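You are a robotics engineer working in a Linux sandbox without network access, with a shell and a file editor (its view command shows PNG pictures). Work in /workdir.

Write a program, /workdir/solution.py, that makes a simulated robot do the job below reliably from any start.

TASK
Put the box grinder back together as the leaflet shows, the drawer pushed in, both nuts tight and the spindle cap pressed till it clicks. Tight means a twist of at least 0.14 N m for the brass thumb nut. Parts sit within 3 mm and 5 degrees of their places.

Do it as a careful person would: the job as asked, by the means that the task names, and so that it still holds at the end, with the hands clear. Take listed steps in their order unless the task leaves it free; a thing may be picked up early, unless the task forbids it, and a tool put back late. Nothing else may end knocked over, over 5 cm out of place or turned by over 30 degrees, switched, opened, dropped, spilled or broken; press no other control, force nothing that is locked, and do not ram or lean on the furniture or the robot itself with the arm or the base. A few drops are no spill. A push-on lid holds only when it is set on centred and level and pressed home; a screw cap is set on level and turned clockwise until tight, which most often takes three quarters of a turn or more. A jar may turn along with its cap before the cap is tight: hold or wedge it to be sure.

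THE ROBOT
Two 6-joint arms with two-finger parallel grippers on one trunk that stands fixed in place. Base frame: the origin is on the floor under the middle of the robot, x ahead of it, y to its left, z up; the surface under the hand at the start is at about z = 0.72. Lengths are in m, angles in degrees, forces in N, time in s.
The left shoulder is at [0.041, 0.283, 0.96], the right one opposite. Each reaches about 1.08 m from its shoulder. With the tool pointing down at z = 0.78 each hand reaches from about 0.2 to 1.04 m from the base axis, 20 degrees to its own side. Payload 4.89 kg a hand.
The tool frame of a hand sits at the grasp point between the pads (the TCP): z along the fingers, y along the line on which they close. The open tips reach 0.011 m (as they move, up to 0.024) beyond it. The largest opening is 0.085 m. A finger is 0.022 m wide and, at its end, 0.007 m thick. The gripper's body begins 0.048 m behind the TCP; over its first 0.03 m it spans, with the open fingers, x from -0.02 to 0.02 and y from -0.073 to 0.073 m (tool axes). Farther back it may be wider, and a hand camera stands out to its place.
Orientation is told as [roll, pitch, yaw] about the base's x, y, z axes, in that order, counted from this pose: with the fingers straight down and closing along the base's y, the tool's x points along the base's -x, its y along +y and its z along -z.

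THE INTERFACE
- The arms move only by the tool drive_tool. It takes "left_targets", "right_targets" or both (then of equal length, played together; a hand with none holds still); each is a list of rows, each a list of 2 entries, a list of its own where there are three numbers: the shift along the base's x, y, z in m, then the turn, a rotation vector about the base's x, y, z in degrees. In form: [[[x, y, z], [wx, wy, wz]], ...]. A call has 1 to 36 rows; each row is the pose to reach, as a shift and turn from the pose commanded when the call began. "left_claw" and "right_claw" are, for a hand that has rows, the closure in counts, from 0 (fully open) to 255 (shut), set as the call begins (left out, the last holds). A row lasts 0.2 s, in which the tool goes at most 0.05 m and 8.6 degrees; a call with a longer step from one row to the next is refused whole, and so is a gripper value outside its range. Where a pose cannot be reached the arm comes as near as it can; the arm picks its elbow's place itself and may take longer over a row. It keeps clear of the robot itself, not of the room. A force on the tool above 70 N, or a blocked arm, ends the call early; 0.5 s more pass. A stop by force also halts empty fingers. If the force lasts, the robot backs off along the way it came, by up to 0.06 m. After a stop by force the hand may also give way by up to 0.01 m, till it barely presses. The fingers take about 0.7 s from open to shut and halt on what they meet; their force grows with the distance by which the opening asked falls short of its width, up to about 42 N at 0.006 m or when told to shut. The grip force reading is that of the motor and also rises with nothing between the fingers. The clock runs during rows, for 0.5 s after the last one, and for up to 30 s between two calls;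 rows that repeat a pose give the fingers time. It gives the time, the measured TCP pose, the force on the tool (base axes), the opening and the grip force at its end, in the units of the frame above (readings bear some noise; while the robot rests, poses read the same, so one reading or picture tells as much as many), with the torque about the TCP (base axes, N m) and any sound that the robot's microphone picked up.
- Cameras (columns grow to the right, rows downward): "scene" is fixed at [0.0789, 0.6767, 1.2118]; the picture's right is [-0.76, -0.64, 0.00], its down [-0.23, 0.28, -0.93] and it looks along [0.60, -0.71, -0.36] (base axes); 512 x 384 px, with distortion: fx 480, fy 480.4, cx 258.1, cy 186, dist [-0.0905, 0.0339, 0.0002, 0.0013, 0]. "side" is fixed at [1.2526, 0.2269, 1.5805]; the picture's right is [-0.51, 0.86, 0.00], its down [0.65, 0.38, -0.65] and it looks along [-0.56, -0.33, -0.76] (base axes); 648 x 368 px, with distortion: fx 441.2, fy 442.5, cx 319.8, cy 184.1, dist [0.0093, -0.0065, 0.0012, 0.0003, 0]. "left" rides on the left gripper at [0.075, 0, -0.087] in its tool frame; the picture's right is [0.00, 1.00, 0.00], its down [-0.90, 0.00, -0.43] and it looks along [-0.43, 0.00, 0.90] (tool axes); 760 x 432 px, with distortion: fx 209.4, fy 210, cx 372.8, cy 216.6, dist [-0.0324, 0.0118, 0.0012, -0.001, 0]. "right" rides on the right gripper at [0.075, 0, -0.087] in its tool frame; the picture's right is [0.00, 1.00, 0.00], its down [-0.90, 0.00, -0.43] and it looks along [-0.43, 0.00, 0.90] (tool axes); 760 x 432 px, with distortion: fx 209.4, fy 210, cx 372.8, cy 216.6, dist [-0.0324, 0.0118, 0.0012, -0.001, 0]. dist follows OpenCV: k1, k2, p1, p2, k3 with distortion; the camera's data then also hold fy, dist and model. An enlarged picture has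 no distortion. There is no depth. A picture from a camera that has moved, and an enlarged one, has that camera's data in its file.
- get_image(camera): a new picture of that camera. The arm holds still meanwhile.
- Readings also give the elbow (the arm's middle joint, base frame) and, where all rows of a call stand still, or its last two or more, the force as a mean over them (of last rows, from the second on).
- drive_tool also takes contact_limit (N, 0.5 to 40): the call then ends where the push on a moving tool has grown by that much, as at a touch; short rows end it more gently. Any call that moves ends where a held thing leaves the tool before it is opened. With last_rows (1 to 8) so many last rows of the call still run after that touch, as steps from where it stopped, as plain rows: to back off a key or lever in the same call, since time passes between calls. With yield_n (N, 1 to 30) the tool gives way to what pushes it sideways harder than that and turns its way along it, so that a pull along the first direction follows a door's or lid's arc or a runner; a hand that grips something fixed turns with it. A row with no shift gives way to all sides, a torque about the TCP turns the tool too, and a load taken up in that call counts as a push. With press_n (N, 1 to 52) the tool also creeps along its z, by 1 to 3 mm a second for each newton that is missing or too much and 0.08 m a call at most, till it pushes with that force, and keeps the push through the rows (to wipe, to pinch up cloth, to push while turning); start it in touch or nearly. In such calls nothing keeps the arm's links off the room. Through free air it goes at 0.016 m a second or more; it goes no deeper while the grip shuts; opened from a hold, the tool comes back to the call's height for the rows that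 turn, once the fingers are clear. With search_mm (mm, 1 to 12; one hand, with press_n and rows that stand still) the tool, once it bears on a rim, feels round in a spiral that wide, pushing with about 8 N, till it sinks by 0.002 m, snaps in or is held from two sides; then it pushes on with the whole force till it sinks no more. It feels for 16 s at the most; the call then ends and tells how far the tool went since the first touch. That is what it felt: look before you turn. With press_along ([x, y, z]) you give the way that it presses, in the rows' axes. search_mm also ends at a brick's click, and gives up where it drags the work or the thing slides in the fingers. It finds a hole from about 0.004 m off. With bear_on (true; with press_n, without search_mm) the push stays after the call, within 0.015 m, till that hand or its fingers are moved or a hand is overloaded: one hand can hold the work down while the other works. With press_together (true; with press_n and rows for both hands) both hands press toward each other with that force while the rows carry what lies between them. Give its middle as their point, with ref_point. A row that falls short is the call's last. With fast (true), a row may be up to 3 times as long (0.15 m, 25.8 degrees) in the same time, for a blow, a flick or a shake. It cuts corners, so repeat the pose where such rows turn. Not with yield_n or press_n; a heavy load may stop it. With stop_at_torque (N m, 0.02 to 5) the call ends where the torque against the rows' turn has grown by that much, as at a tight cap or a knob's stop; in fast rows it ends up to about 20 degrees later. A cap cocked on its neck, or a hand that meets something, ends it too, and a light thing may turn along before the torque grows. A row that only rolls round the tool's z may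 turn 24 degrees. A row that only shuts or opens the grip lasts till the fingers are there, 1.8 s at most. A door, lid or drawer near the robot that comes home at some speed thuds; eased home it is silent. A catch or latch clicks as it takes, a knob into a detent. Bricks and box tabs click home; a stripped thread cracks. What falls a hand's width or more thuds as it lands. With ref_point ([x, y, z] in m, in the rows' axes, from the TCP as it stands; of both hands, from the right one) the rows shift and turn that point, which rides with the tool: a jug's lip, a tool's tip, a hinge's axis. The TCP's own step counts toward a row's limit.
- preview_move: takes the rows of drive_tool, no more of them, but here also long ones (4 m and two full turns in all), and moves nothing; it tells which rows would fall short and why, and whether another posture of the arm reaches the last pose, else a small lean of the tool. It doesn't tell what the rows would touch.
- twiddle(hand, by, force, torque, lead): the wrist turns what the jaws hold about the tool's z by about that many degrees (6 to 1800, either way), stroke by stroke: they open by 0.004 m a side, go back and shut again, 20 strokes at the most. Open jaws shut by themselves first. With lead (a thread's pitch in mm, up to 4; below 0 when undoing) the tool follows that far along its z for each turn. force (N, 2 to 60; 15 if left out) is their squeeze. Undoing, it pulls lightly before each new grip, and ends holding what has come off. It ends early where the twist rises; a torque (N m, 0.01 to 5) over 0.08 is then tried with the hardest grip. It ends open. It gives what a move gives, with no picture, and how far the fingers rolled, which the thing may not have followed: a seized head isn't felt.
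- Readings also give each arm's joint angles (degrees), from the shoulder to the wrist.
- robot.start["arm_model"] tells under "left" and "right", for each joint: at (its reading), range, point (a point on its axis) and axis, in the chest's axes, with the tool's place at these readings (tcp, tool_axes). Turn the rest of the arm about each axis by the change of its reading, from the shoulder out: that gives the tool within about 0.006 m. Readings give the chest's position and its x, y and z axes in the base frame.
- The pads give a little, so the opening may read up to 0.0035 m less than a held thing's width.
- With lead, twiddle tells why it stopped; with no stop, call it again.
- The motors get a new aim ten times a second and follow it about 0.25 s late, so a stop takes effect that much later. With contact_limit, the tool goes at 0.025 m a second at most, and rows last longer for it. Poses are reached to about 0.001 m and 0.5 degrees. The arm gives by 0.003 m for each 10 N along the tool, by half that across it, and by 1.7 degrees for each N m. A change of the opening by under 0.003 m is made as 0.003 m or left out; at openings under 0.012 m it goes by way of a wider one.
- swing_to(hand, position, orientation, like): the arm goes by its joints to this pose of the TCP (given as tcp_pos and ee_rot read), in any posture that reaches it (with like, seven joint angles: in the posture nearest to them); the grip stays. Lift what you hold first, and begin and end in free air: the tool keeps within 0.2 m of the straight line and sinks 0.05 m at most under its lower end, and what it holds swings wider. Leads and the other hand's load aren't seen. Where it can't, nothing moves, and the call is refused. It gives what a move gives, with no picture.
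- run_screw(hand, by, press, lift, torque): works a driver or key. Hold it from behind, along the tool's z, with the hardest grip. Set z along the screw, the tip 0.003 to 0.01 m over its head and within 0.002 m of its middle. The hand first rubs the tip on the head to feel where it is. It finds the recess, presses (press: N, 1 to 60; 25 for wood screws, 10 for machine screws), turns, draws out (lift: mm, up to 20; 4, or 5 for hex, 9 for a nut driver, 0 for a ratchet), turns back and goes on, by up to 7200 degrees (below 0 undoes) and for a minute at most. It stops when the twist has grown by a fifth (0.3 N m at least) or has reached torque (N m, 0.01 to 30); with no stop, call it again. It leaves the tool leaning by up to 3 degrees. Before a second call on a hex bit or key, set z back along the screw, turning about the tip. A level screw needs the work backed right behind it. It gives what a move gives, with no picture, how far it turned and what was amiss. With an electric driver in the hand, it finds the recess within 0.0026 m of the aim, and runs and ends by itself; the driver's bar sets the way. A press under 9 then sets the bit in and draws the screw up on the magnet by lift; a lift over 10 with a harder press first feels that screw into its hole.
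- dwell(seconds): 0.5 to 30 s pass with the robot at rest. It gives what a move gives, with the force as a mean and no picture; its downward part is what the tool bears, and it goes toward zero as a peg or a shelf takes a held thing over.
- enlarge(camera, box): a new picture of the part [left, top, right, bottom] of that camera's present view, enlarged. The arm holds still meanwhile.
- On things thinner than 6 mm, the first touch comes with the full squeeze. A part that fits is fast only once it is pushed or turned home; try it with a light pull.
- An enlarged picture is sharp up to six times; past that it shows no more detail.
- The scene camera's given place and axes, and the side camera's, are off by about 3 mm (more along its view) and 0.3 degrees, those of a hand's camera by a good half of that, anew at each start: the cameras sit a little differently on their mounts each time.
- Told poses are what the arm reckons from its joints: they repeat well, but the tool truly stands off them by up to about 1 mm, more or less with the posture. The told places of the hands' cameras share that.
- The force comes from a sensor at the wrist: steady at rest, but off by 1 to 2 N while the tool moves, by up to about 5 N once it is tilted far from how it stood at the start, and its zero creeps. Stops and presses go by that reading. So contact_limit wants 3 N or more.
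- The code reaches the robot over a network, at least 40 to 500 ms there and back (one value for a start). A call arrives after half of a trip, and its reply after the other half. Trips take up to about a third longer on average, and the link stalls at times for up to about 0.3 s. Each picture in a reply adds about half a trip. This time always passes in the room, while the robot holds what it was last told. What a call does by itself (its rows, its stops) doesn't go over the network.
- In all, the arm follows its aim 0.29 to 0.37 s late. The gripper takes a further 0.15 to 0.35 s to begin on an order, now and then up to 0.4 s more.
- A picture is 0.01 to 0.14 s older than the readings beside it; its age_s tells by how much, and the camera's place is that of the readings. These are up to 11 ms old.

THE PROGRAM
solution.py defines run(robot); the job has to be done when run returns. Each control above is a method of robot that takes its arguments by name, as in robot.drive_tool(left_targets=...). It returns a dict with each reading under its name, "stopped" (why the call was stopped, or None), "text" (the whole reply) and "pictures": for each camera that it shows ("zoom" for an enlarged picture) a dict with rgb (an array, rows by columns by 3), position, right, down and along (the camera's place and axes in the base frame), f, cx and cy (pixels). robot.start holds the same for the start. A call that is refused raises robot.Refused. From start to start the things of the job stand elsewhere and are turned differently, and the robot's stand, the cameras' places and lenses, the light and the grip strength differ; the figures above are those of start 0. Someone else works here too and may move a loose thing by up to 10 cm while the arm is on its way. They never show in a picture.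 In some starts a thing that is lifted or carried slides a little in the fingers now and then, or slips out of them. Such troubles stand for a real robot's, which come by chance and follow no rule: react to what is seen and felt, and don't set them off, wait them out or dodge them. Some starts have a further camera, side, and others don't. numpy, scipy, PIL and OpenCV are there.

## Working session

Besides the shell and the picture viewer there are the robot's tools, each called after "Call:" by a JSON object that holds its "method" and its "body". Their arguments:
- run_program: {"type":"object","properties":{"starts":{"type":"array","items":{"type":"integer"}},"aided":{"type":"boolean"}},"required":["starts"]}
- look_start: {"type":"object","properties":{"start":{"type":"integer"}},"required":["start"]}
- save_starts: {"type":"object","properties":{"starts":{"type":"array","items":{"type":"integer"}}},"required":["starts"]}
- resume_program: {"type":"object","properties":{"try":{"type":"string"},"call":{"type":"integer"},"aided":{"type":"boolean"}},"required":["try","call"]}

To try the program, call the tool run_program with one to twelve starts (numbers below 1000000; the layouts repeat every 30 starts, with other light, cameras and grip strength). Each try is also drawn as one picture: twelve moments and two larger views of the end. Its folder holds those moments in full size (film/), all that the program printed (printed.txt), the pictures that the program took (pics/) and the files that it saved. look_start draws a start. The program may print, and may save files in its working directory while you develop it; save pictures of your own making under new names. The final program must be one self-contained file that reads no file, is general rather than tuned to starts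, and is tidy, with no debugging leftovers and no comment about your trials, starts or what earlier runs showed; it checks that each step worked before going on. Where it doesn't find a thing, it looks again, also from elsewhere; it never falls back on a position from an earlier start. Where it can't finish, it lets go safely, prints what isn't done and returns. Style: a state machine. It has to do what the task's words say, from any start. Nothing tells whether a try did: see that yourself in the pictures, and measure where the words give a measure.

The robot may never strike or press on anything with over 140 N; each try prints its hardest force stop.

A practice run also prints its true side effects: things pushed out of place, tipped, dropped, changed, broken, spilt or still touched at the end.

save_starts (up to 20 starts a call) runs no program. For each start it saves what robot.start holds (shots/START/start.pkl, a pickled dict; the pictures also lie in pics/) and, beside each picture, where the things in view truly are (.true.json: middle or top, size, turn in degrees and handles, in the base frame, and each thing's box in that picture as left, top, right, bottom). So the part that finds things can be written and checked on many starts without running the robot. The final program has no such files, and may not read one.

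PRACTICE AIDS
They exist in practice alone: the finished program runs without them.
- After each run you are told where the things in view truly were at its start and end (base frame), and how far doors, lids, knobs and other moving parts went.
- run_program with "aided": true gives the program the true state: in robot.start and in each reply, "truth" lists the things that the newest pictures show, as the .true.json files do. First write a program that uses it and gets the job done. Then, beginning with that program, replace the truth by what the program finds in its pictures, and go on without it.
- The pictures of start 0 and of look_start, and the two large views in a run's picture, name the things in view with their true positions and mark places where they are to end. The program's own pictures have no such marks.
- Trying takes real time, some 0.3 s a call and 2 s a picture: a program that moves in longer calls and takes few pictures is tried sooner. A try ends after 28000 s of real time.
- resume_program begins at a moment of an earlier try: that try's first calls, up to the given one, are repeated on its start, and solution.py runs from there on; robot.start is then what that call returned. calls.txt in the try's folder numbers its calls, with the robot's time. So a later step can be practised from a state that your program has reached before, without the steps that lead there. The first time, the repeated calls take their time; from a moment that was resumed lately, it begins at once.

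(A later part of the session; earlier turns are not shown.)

View /workdir/runs/049_start256/film.png

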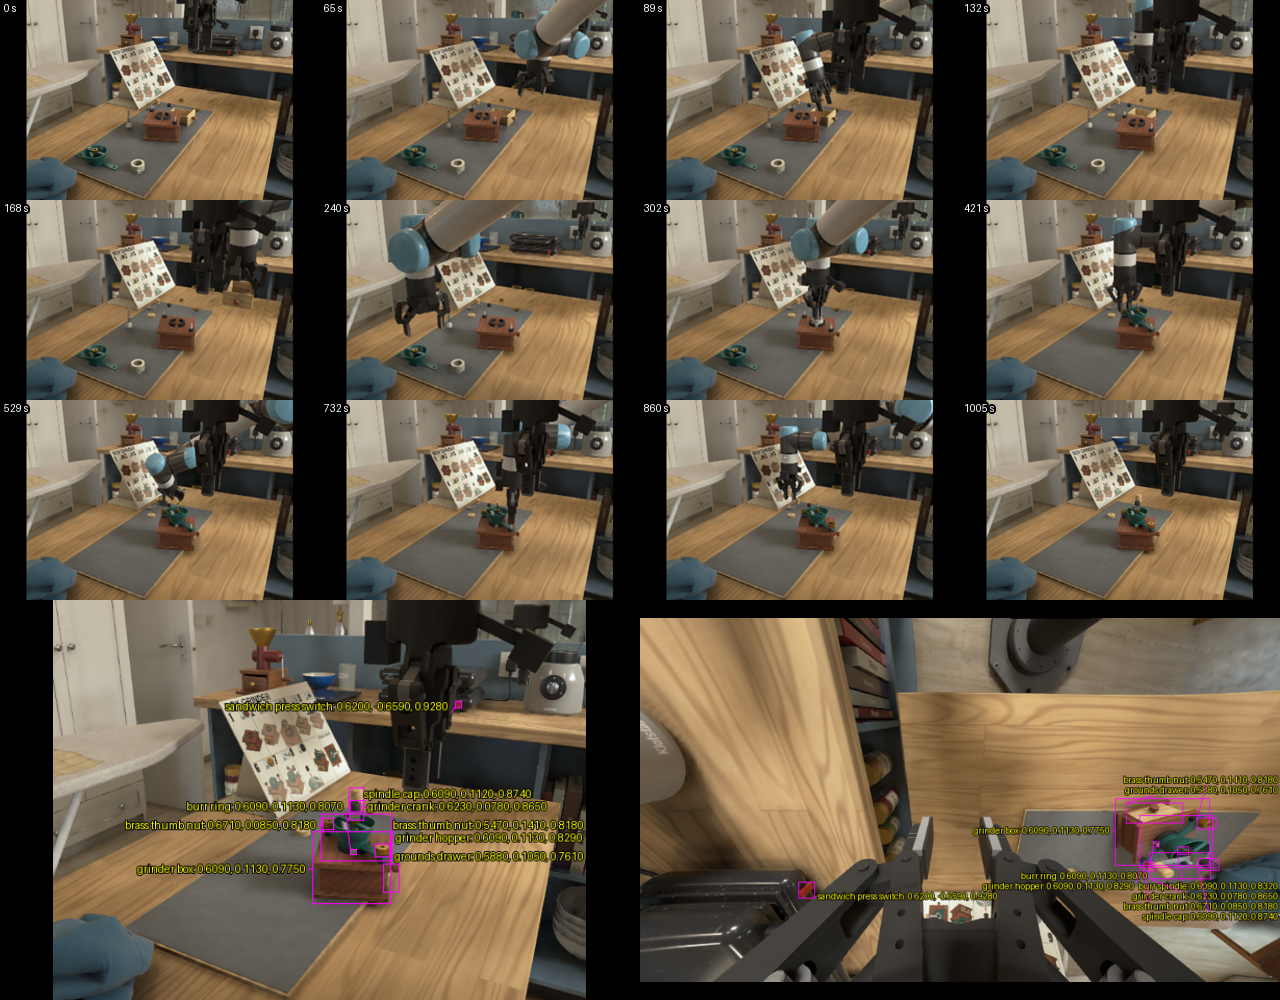

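Call:
{"method": "run_program", "body": {"starts": [261,262,263,264,265,266,267,268,269,270]}}

```text
start 261: the program ran to its end; ended at 736 s after 377 calls; force stops 0; side effects: none; picture: runs/050_start261/film.png
truly, at the start (base frame, m): grinder box middle [0.715, 0.122, 0.775], turned 149.0 degrees; grounds drawer middle [0.66, -0.085, 0.751], turned 46.0 degrees; burr ring middle [0.709, 0.264, 0.739], turned -124.0 degrees; burr spindle middle [0.894, 0.2, 0.772], turned -82.0 degrees; grinder hopper middle [0.869, 0.274, 0.751], turned 1.0 degrees; grinder crank middle [0.944, -0.208, 0.744], turned -83.0 degrees; brass thumb nut middle [0.931, -0.289, 0.728], turned -121.0 degrees; brass thumb nut middle [0.835, -0.24, 0.736], turned -100.0 degrees; spindle cap middle [0.876, -0.216, 0.737], turned -89.0 degrees; grey work board middle [0.811, 0.028, 0.73], turned -89.0 degrees
truly, at the end (base frame, m): grinder box middle [0.737, 0.104, 0.775], turned -107.0 degrees; grounds drawer middle [0.715, 0.111, 0.761], turned -107.0 degrees; burr ring middle [0.737, 0.105, 0.807], turned -107.0 degrees; burr spindle middle [0.737, 0.104, 0.832], turned -108.0 degrees; grinder hopper middle [0.737, 0.105, 0.829], turned -62.0 degrees; grinder crank middle [0.726, 0.069, 0.865], turned -108.0 degrees; brass thumb nut middle [0.705, 0.164, 0.818], turned -91.0 degrees; brass thumb nut middle [0.769, 0.044, 0.818], turned -126.0 degrees; spindle cap middle [0.737, 0.104, 0.874], turned -86.0 degrees; sandwich press switch middle [0.72, -0.709, 0.928], turned to -7.0 degrees (shut -7.0, open 7.0)
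truly, parts that move: sandwich press switch turns from -7 (shut) to 7 (open) degrees: -7 at the start, -7 to -7 on the way, -7 at the end; sandwich press plate turns from 0 (shut) to 100 (open) degrees: -0 at the start, -0 to -0 on the way, -0 at the end; kitchen scale tare button slides from 0 (shut) to 2 (open) mm: -0 at the start, -0 to -0 on the way, -0 at the end
the grinder is together

start 262: the program ran to its end; ended at 907 s after 440 calls; force stops 0; side effects: none; picture: runs/050_start262/film.png
truly, at the start (base frame, m): grinder box middle [0.859, 0.118, 0.775], turned -115.0 degrees; grounds drawer middle [0.786, -0.116, 0.751], turned 37.0 degrees; burr ring middle [0.723, 0.284, 0.739], turned 43.0 degrees; burr spindle middle [1.008, 0.097, 0.771], turned 98.0 degrees; grinder hopper middle [0.914, 0.282, 0.751], turned 2.0 degrees; grinder crank middle [0.984, -0.189, 0.744], turned -88.0 degrees; brass thumb nut middle [0.808, -0.289, 0.731], turned 2.0 degrees; brass thumb nut middle [0.761, -0.226, 0.736], turned 87.0 degrees; spindle cap middle [0.929, -0.289, 0.728], turned -164.0 degrees
truly, at the end (base frame, m): grinder box middle [0.783, 0.046, 0.775], turned -100.0 degrees; grounds drawer middle [0.761, 0.05, 0.761], turned -100.0 degrees; burr ring middle [0.783, 0.046, 0.807], turned 80.0 degrees; burr spindle middle [0.783, 0.046, 0.832], turned 80.0 degrees; grinder hopper middle [0.783, 0.046, 0.829], turned -55.0 degrees; grinder crank middle [0.777, 0.009, 0.866], turned -100.0 degrees; brass thumb nut middle [0.744, 0.101, 0.818], turned -21.0 degrees; brass thumb nut middle [0.822, -0.01, 0.818], turned 78.0 degrees; spindle cap middle [0.783, 0.046, 0.874], turned 134.0 degrees
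truly, parts that move: sandwich press switch turns from -7 (shut) to 7 (open) degrees: -7 at the start, -7 to -7 on the way, -7 at the end; sandwich press plate turns from 0 (shut) to 100 (open) degrees: -0 at the start, -0 to -0 on the way, -0 at the end; kitchen scale tare button slides from 0 (shut) to 2 (open) mm: -0 at the start, -0 to -0 on the way, -0 at the end
the grinder is together

start 263: the program ran to its end; ended at 1279 s after 574 calls; force stops 0; side effects: none; picture: runs/050_start263/film.png
truly, at the start (base frame, m): grinder box middle [0.774, -0.117, 0.775], turned -55.0 degrees; grounds drawer middle [0.61, -0.27, 0.75], turned -78.0 degrees; burr ring middle [0.642, -0.044, 0.739], turned 123.0 degrees; burr spindle middle [0.746, 0.053, 0.772], turned -48.0 degrees; grinder hopper middle [0.825, 0.175, 0.751], turned 0.0 degrees; grinder crank middle [0.88, -0.403, 0.741], turned 101.0 degrees; brass thumb nut middle [0.706, -0.345, 0.736], turned -23.0 degrees; brass thumb nut middle [0.926, -0.297, 0.731], turned 91.0 degrees; spindle cap middle [0.797, -0.405, 0.728], turned -13.0 degrees
truly, at the end (base frame, m): grinder box middle [0.773, -0.073, 0.775], turned -12.0 degrees; grounds drawer middle [0.768, -0.095, 0.761], turned -12.0 degrees; burr ring middle [0.773, -0.073, 0.807], turned 168.0 degrees; burr spindle middle [0.773, -0.072, 0.832], turned -103.0 degrees; grinder hopper middle [0.773, -0.073, 0.829], turned 33.0 degrees; grinder crank middle [0.81, -0.081, 0.865], turned -13.0 degrees; brass thumb nut middle [0.83, -0.036, 0.818], turned -6.0 degrees; brass thumb nut middle [0.716, -0.11, 0.818], turned -90.0 degrees; spindle cap middle [0.774, -0.073, 0.874], turned 46.0 degrees
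truly, parts that move: sandwich press switch turns from -7 (shut) to 7 (open) degrees: -7 at the start, -7 to -7 on the way, -7 at the end; kitchen scale tare button slides from 0 (shut) to 2 (open) mm: -0 at the start, -0 to -0 on the way, -0 at the end
pick: the hopper is no longer where it was
insert: the crank does not go in
the grinder is together

start 264: the program ran to its end; ended at 985 s after 530 calls; force stops 0; side effects: none; picture: runs/050_start264/film.png
truly, at the start (base frame, m): grinder box middle [0.77, 0.063, 0.775], turned 130.0 degrees; grounds drawer middle [0.622, -0.108, 0.751], turned 12.0 degrees; burr ring middle [0.658, 0.251, 0.739], turned 12.0 degrees; burr spindle middle [0.922, 0.09, 0.764], turned 48.0 degrees; grinder hopper middle [0.825, 0.275, 0.751], turned 0.0 degrees; grinder crank middle [0.751, -0.301, 0.741], turned 77.0 degrees; brass thumb nut middle [0.763, -0.215, 0.736], turned 18.0 degrees; brass thumb nut middle [0.62, -0.321, 0.727], turned -84.0 degrees; spindle cap middle [0.821, -0.234, 0.737], turned -117.0 degrees; grey work board middle [0.765, 0.03, 0.73], turned -90.0 degrees
truly, at the end (base frame, m): grinder box middle [0.77, 0.062, 0.775], turned -110.0 degrees; grounds drawer middle [0.749, 0.07, 0.761], turned -110.0 degrees; burr ring middle [0.77, 0.062, 0.807], turned 70.0 degrees; burr spindle middle [0.77, 0.062, 0.832], turned 70.0 degrees; grinder hopper middle [0.77, 0.063, 0.829], turned -65.0 degrees; grinder crank middle [0.758, 0.027, 0.865], turned -110.0 degrees; brass thumb nut middle [0.799, 0.001, 0.818], turned 2.0 degrees; brass thumb nut middle [0.741, 0.124, 0.818], turned -32.0 degrees; spindle cap middle [0.77, 0.062, 0.874], turned -62.0 degrees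; sandwich press switch middle [0.67, -0.709, 0.928], turned to -7.0 degrees (shut -7.0, open 7.0)
truly, parts that move: sandwich press switch turns from -7 (shut) to 7 (open) degrees: -7 at the start, -7 to -7 on the way, -7 at the end; kitchen scale tare button slides from 0 (shut) to 2 (open) mm: -0 at the start, -0 to -0 on the way, -0 at the end; sandwich press plate turns from 0 (shut) to 100 (open) degrees: -0 at the start, -0 to -0 on the way, -0 at the end
insert: the drawer has slid in the fingers
insert: the drawer has slid in the fingers
insert: the drawer has slid in the fingers
carry: the hopper has slipped out of the fingers
the grinder is together

start 265: the program ran to its end; ended at 1030 s after 462 calls; force stops 0; side effects: none; picture: runs/050_start265/film.png
truly, at the start (base frame, m): grinder box middle [0.798, -0.068, 0.775], turned -91.0 degrees; grounds drawer middle [0.753, -0.212, 0.751], turned -91.0 degrees; burr ring middle [0.678, -0.003, 0.739], turned 17.0 degrees; burr spindle middle [0.893, -0.041, 0.772], turned 34.0 degrees; grinder hopper middle [0.883, 0.175, 0.751], turned -1.0 degrees; grinder crank middle [0.728, -0.29, 0.744], turned 165.0 degrees; brass thumb nut middle [0.812, -0.363, 0.736], turned 122.0 degrees; brass thumb nut middle [0.703, -0.356, 0.736], turned -27.0 degrees; spindle cap middle [0.857, -0.407, 0.728], turned 160.0 degrees
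truly, at the end (base frame, m): grinder box middle [0.776, -0.054, 0.775], turned -16.0 degrees; grounds drawer middle [0.77, -0.075, 0.761], turned -16.0 degrees; burr ring middle [0.776, -0.054, 0.807], turned -16.0 degrees; burr spindle middle [0.776, -0.054, 0.832], turned 74.0 degrees; grinder hopper middle [0.776, -0.053, 0.829], turned 30.0 degrees; grinder crank middle [0.812, -0.064, 0.865], turned -16.0 degrees; brass thumb nut middle [0.836, -0.02, 0.818], turned 134.0 degrees; brass thumb nut middle [0.717, -0.087, 0.818], turned 3.0 degrees; spindle cap middle [0.776, -0.054, 0.874], turned -51.0 degrees
truly, parts that move: sandwich press switch turns from -7 (shut) to 7 (open) degrees: -7 at the start, -7 to -7 on the way, -7 at the end; kitchen scale tare button slides from 0 (shut) to 2 (open) mm: -0 at the start, -0 to -0 on the way, -0 at the end
pick: the drawer is no longer where it was
insert: the drawer has slid in the fingers
carry: the first nut has slipped out of the fingers
the grinder is together

start 266: the program ran to its end; ended at 856 s after 396 calls; force stops 0; side effects: none; picture: runs/050_start266/film.png
truly, at the start (base frame, m): grinder box middle [0.686, 0.036, 0.775], turned -129.0 degrees; grounds drawer middle [0.601, -0.132, 0.751], turned 175.0 degrees; burr ring middle [0.695, 0.37, 0.739], turned 151.0 degrees; burr spindle middle [0.87, 0.0, 0.772], turned -46.0 degrees; grinder hopper middle [0.827, 0.328, 0.751], turned -2.0 degrees; grinder crank middle [0.71, -0.268, 0.735], turned 150.0 degrees; brass thumb nut middle [0.773, -0.204, 0.736], turned -21.0 degrees; brass thumb nut middle [0.725, -0.182, 0.736], turned -7.0 degrees; spindle cap middle [0.848, -0.21, 0.737], turned 138.0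 degrees; sandwich press switch middle [0.67, -0.659, 0.928], turned to -7.0 degrees (shut -7.0, open 7.0); grey work board middle [0.759, 0.085, 0.73], turned -92.0 degrees
truly, at the end (base frame, m): grinder box middle [0.686, 0.036, 0.775], turned -129.0 degrees; grounds drawer middle [0.669, 0.05, 0.761], turned -129.0 degrees; burr ring middle [0.686, 0.036, 0.807], turned -129.0 degrees; burr spindle middle [0.686, 0.036, 0.832], turned -39.0 degrees; grinder hopper middle [0.686, 0.036, 0.829], turned -85.0 degrees; grinder crank middle [0.662, 0.007, 0.865], turned -129.0 degrees; brass thumb nut middle [0.693, -0.032, 0.818], turned -4.0 degrees; brass thumb nut middle [0.679, 0.103, 0.818], turned 5.0 degrees; spindle cap middle [0.686, 0.036, 0.874], turned 161.0 degrees; sandwich press switch middle [0.67, -0.659, 0.928], turned to -7.0 degrees (shut -7.0, open 7.0)
truly, parts that move: sandwich press switch turns from -7 (shut) to 7 (open) degrees: -7 at the start, -7 to -7 on the way, -7 at the end; sandwich press plate turns from 0 (shut) to 100 (open) degrees: -0 at the start, -0 to -0 on the way, -0 at the end; kitchen scale tare button slides from 0 (shut) to 2 (open) mm: -0 at the start, -0 to -0 on the way, -0 at the end; mill crank turns from 0 (shut) to 360 (open) degrees: 0 at the start, 0 to 0 on the way, 0 at the end
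pick: the drawer is no longer where it was
the grinder is together

start 267: the program ran to its end; ended at 866 s after 368 calls; force stops 0; side effects: none; picture: runs/050_start267/film.png
truly, at the start (base frame, m): grinder box middle [0.795, 0.036, 0.775], turned -91.0 degrees; grounds drawer middle [0.658, -0.02, 0.75], turned 160.0 degrees; burr ring middle [0.688, 0.289, 0.739], turned 136.0 degrees; burr spindle middle [0.914, -0.059, 0.772], turned 148.0 degrees; grinder hopper middle [0.88, 0.279, 0.751], turned -1.0 degrees; grinder crank middle [0.8, -0.258, 0.744], turned 25.0 degrees; brass thumb nut middle [0.766, -0.189, 0.736], turned -140.0 degrees; brass thumb nut middle [0.87, -0.332, 0.727], turned 114.0 degrees; spindle cap middle [0.901, -0.216, 0.737], turned 179.0 degrees
truly, at the end (base frame, m): grinder box middle [0.795, 0.036, 0.775], turned -91.0 degrees; grounds drawer middle [0.773, 0.037, 0.761], turned -91.0 degrees; burr ring middle [0.795, 0.036, 0.807], turned 89.0 degrees; burr spindle middle [0.795, 0.036, 0.832], turned 179.0 degrees; grinder hopper middle [0.796, 0.036, 0.829], turned -47.0 degrees; grinder crank middle [0.795, -0.002, 0.865], turned -91.0 degrees; brass thumb nut middle [0.748, 0.085, 0.818], turned -139.0 degrees; brass thumb nut middle [0.842, -0.013, 0.818], turned 115.0 degrees; spindle cap middle [0.795, 0.036, 0.874], turned -166.0 degrees; sandwich press switch middle [0.72, -0.709, 0.928], turned to -7.0 degrees (shut -7.0, open 7.0)
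truly, parts that move: sandwich press switch turns from -7 (shut) to 7 (open) degrees: -7 at the start, -7 to -7 on the way, -7 at the end; sandwich press plate turns from 0 (shut) to 100 (open) degrees: -0 at the start, -0 to -0 on the way, -0 at the end; kitchen scale tare button slides from 0 (shut) to 2 (open) mm: -0 at the start, -0 to -0 on the way, -0 at the end
insert: the ring has slid in the fingers
insert: the hopper has slid in the fingers
insert: the crank has slid in the fingers
the grinder is together

start 268: the program ran to its end; ended at 920 s after 454 calls; force stops 0; side effects: none; picture: runs/050_start268/film.png
truly, at the start (base frame, m): grinder box middle [0.745, -0.02, 0.775], turned -90.0 degrees; grounds drawer middle [0.603, -0.164, 0.75], turned -48.0 degrees; burr ring middle [0.638, 0.075, 0.739], turned -154.0 degrees; burr spindle middle [0.929, -0.014, 0.764], turned -77.0 degrees; grinder hopper middle [0.825, 0.225, 0.751], turned 0.0 degrees; grinder crank middle [0.881, -0.266, 0.744], turned -72.0 degrees; brass thumb nut middle [0.749, -0.323, 0.736], turned 14.0 degrees; brass thumb nut middle [0.792, -0.287, 0.736], turned -169.0 degrees; spindle cap middle [0.852, -0.355, 0.728], turned -13.0 degrees; grey work board middle [0.765, -0.02, 0.73], turned -90.0 degrees
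truly, at the end (base frame, m): grinder box middle [0.746, -0.02, 0.775], turned -90.0 degrees; grounds drawer middle [0.724, -0.02, 0.761], turned -90.0 degrees; burr ring middle [0.746, -0.02, 0.807], turned -90.0 degrees; burr spindle middle [0.746, -0.02, 0.831], turned -90.0 degrees; grinder hopper middle [0.746, -0.02, 0.829], turned -45.0 degrees; grinder crank middle [0.747, -0.057, 0.865], turned -90.0 degrees; brass thumb nut middle [0.794, -0.069, 0.818], turned 24.0 degrees; brass thumb nut middle [0.698, 0.028, 0.818], turned -167.0 degrees; spindle cap middle [0.746, -0.02, 0.874], turned 2.0 degrees
truly, parts that move: sandwich press switch turns from -7 (shut) to 7 (open) degrees: -7 at the start, -7 to -7 on the way, -7 at the end; kitchen scale tare button slides from 0 (shut) to 2 (open) mm: -0 at the start, -0 to -0 on the way, -0 at the end; sandwich press plate turns from 0 (shut) to 100 (open) degrees: -0 at the start, -0 to -0 on the way, -0 at the end
insert: the drawer has slid in the fingers
pick: the crank is no longer where it was
the grinder is together

start 269: the program ran to its end; ended at 1166 s after 612 calls; force stops 0; side effects: none; picture: runs/050_start269/film.png
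truly, at the start (base frame, m): grinder box middle [0.883, 0.119, 0.775], turned -43.0 degrees; grounds drawer middle [0.787, -0.101, 0.751], turned 106.0 degrees; burr ring middle [0.729, 0.072, 0.739], turned -41.0 degrees; burr spindle middle [0.891, -0.184, 0.772], turned -167.0 degrees; grinder hopper middle [0.925, 0.275, 0.751], turned 0.0 degrees; grinder crank middle [0.983, -0.197, 0.744], turned -90.0 degrees; brass thumb nut middle [0.973, -0.289, 0.728], turned 79.0 degrees; brass thumb nut middle [0.836, -0.259, 0.736], turned -165.0 degrees; spindle cap middle [0.898, -0.257, 0.737], turned 91.0 degrees; grey work board middle [0.865, 0.03, 0.73], turned -90.0 degrees; sandwich press switch middle [0.77, -0.709, 0.928], turned to -7.0 degrees (shut -7.0, open 7.0)
truly, at the end (base frame, m): grinder box middle [0.615, 0.151, 0.766], turned -28.0 degrees; grounds drawer middle [0.604, 0.131, 0.752], turned -28.0 degrees; burr ring middle [0.615, 0.151, 0.798], turned -28.0 degrees; burr spindle middle [0.615, 0.15, 0.823], turned -118.0 degrees; grinder hopper middle [0.615, 0.151, 0.82], turned 17.0 degrees; grinder crank middle [0.648, 0.133, 0.856], turned -28.0 degrees; brass thumb nut middle [0.68, 0.17, 0.809], turned 130.0 degrees; brass thumb nut middle [0.55, 0.131, 0.809], turned -155.0 degrees; spindle cap middle [0.616, 0.15, 0.865], turned 154.0 degrees
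truly, parts that move: sandwich press switch turns from -7 (shut) to 7 (open) degrees: -7 at the start, -7 to -7 on the way, -7 at the end; sandwich press plate turns from 0 (shut) to 100 (open) degrees: -0 at the start, -0 to -0 on the way, -0 at the end
carry: the hopper has slipped out of the fingers
carry: the hopper has slipped out of the fingers
carry: the crank has slipped out of the fingers
carry: the cap has slipped out of the fingers
the grinder is together

start 270: the program ran to its end; ended at 817 s after 451 calls; force stops 0; side effects: none; picture: runs/050_start270/film.png
truly, at the start (base frame, m): grinder box middle [0.677, -0.042, 0.775], turned -23.0 degrees; grounds drawer middle [0.554, -0.185, 0.749], turned -88.0 degrees; burr ring middle [0.555, 0.205, 0.735], turned -66.0 degrees; burr spindle middle [0.878, -0.105, 0.764], turned 61.0 degrees; grinder hopper middle [0.775, 0.275, 0.751], turned 0.0 degrees; grinder crank middle [0.873, -0.304, 0.732], turned 73.0 degrees; brass thumb nut middle [0.672, -0.263, 0.736], turned -78.0 degrees; brass thumb nut middle [0.677, -0.199, 0.736], turned 132.0 degrees; spindle cap middle [0.784, -0.273, 0.737], turned 165.0 degrees; grey work board middle [0.715, 0.03, 0.73], turned -90.0 degrees
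truly, at the end (base frame, m): grinder box middle [0.675, -0.029, 0.775], turned -38.0 degrees; grounds drawer middle [0.661, -0.047, 0.761], turned -38.0 degrees; burr ring middle [0.675, -0.029, 0.807], turned -39.0 degrees; burr spindle middle [0.675, -0.029, 0.832], turned 53.0 degrees; grinder hopper middle [0.675, -0.029, 0.829], turned 7.0 degrees; grinder crank middle [0.705, -0.052, 0.865], turned -37.0 degrees; brass thumb nut middle [0.743, -0.021, 0.818], turned -65.0 degrees; brass thumb nut middle [0.608, -0.037, 0.818], turned 126.0 degrees; spindle cap middle [0.675, -0.029, 0.874], turned 171.0 degrees; sandwich press switch middle [0.62, -0.709, 0.928], turned to -7.0 degrees (shut -7.0, open 7.0)
truly, parts that move: sandwich press switch turns from -7 (shut) to 7 (open) degrees: -7 at the start, -7 to -7 on the way, -7 at the end; sandwich press plate turns from 0 (shut) to 100 (open) degrees: -0 at the start, -0 to -0 on the way, -0 at the end; kitchen scale tare button slides from 0 (shut) to 2 (open) mm: -0 at the start, -0 to -0 on the way, -0 at the end
the grinder is together
```

```bash
cd /workdir && md5sum solution.py runs/049_start251/solution.py runs/050_start270/solution.py; F="runs/049_start*/printed.txt runs/050_start*/printed.txt"; for k in "is together" "slipped out" "has slid" "no longer" "was stopped" "does not go in" "does not show" "not done"; do echo "$k: $(cat $F | grep -c "$k") events in $(grep -l "$k" $F | wc -l) tries"; done
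```

```text
ac037ef40d647f6127013209c9fe72e3  solution.py
ac037ef40d647f6127013209c9fe72e3  runs/049_start251/solution.py
ac037ef40d647f6127013209c9fe72e3  runs/050_start270/solution.py
is together: 20 events in 20 tries
slipped out: 19 events in 8 tries
has slid: 18 events in 8 tries
no longer: 9 events in 9 tries
was stopped: 1 events in 1 tries
does not go in: 1 events in 1 tries
does not show: 4 events in 2 tries
not done: 0 events in 0 tries
```

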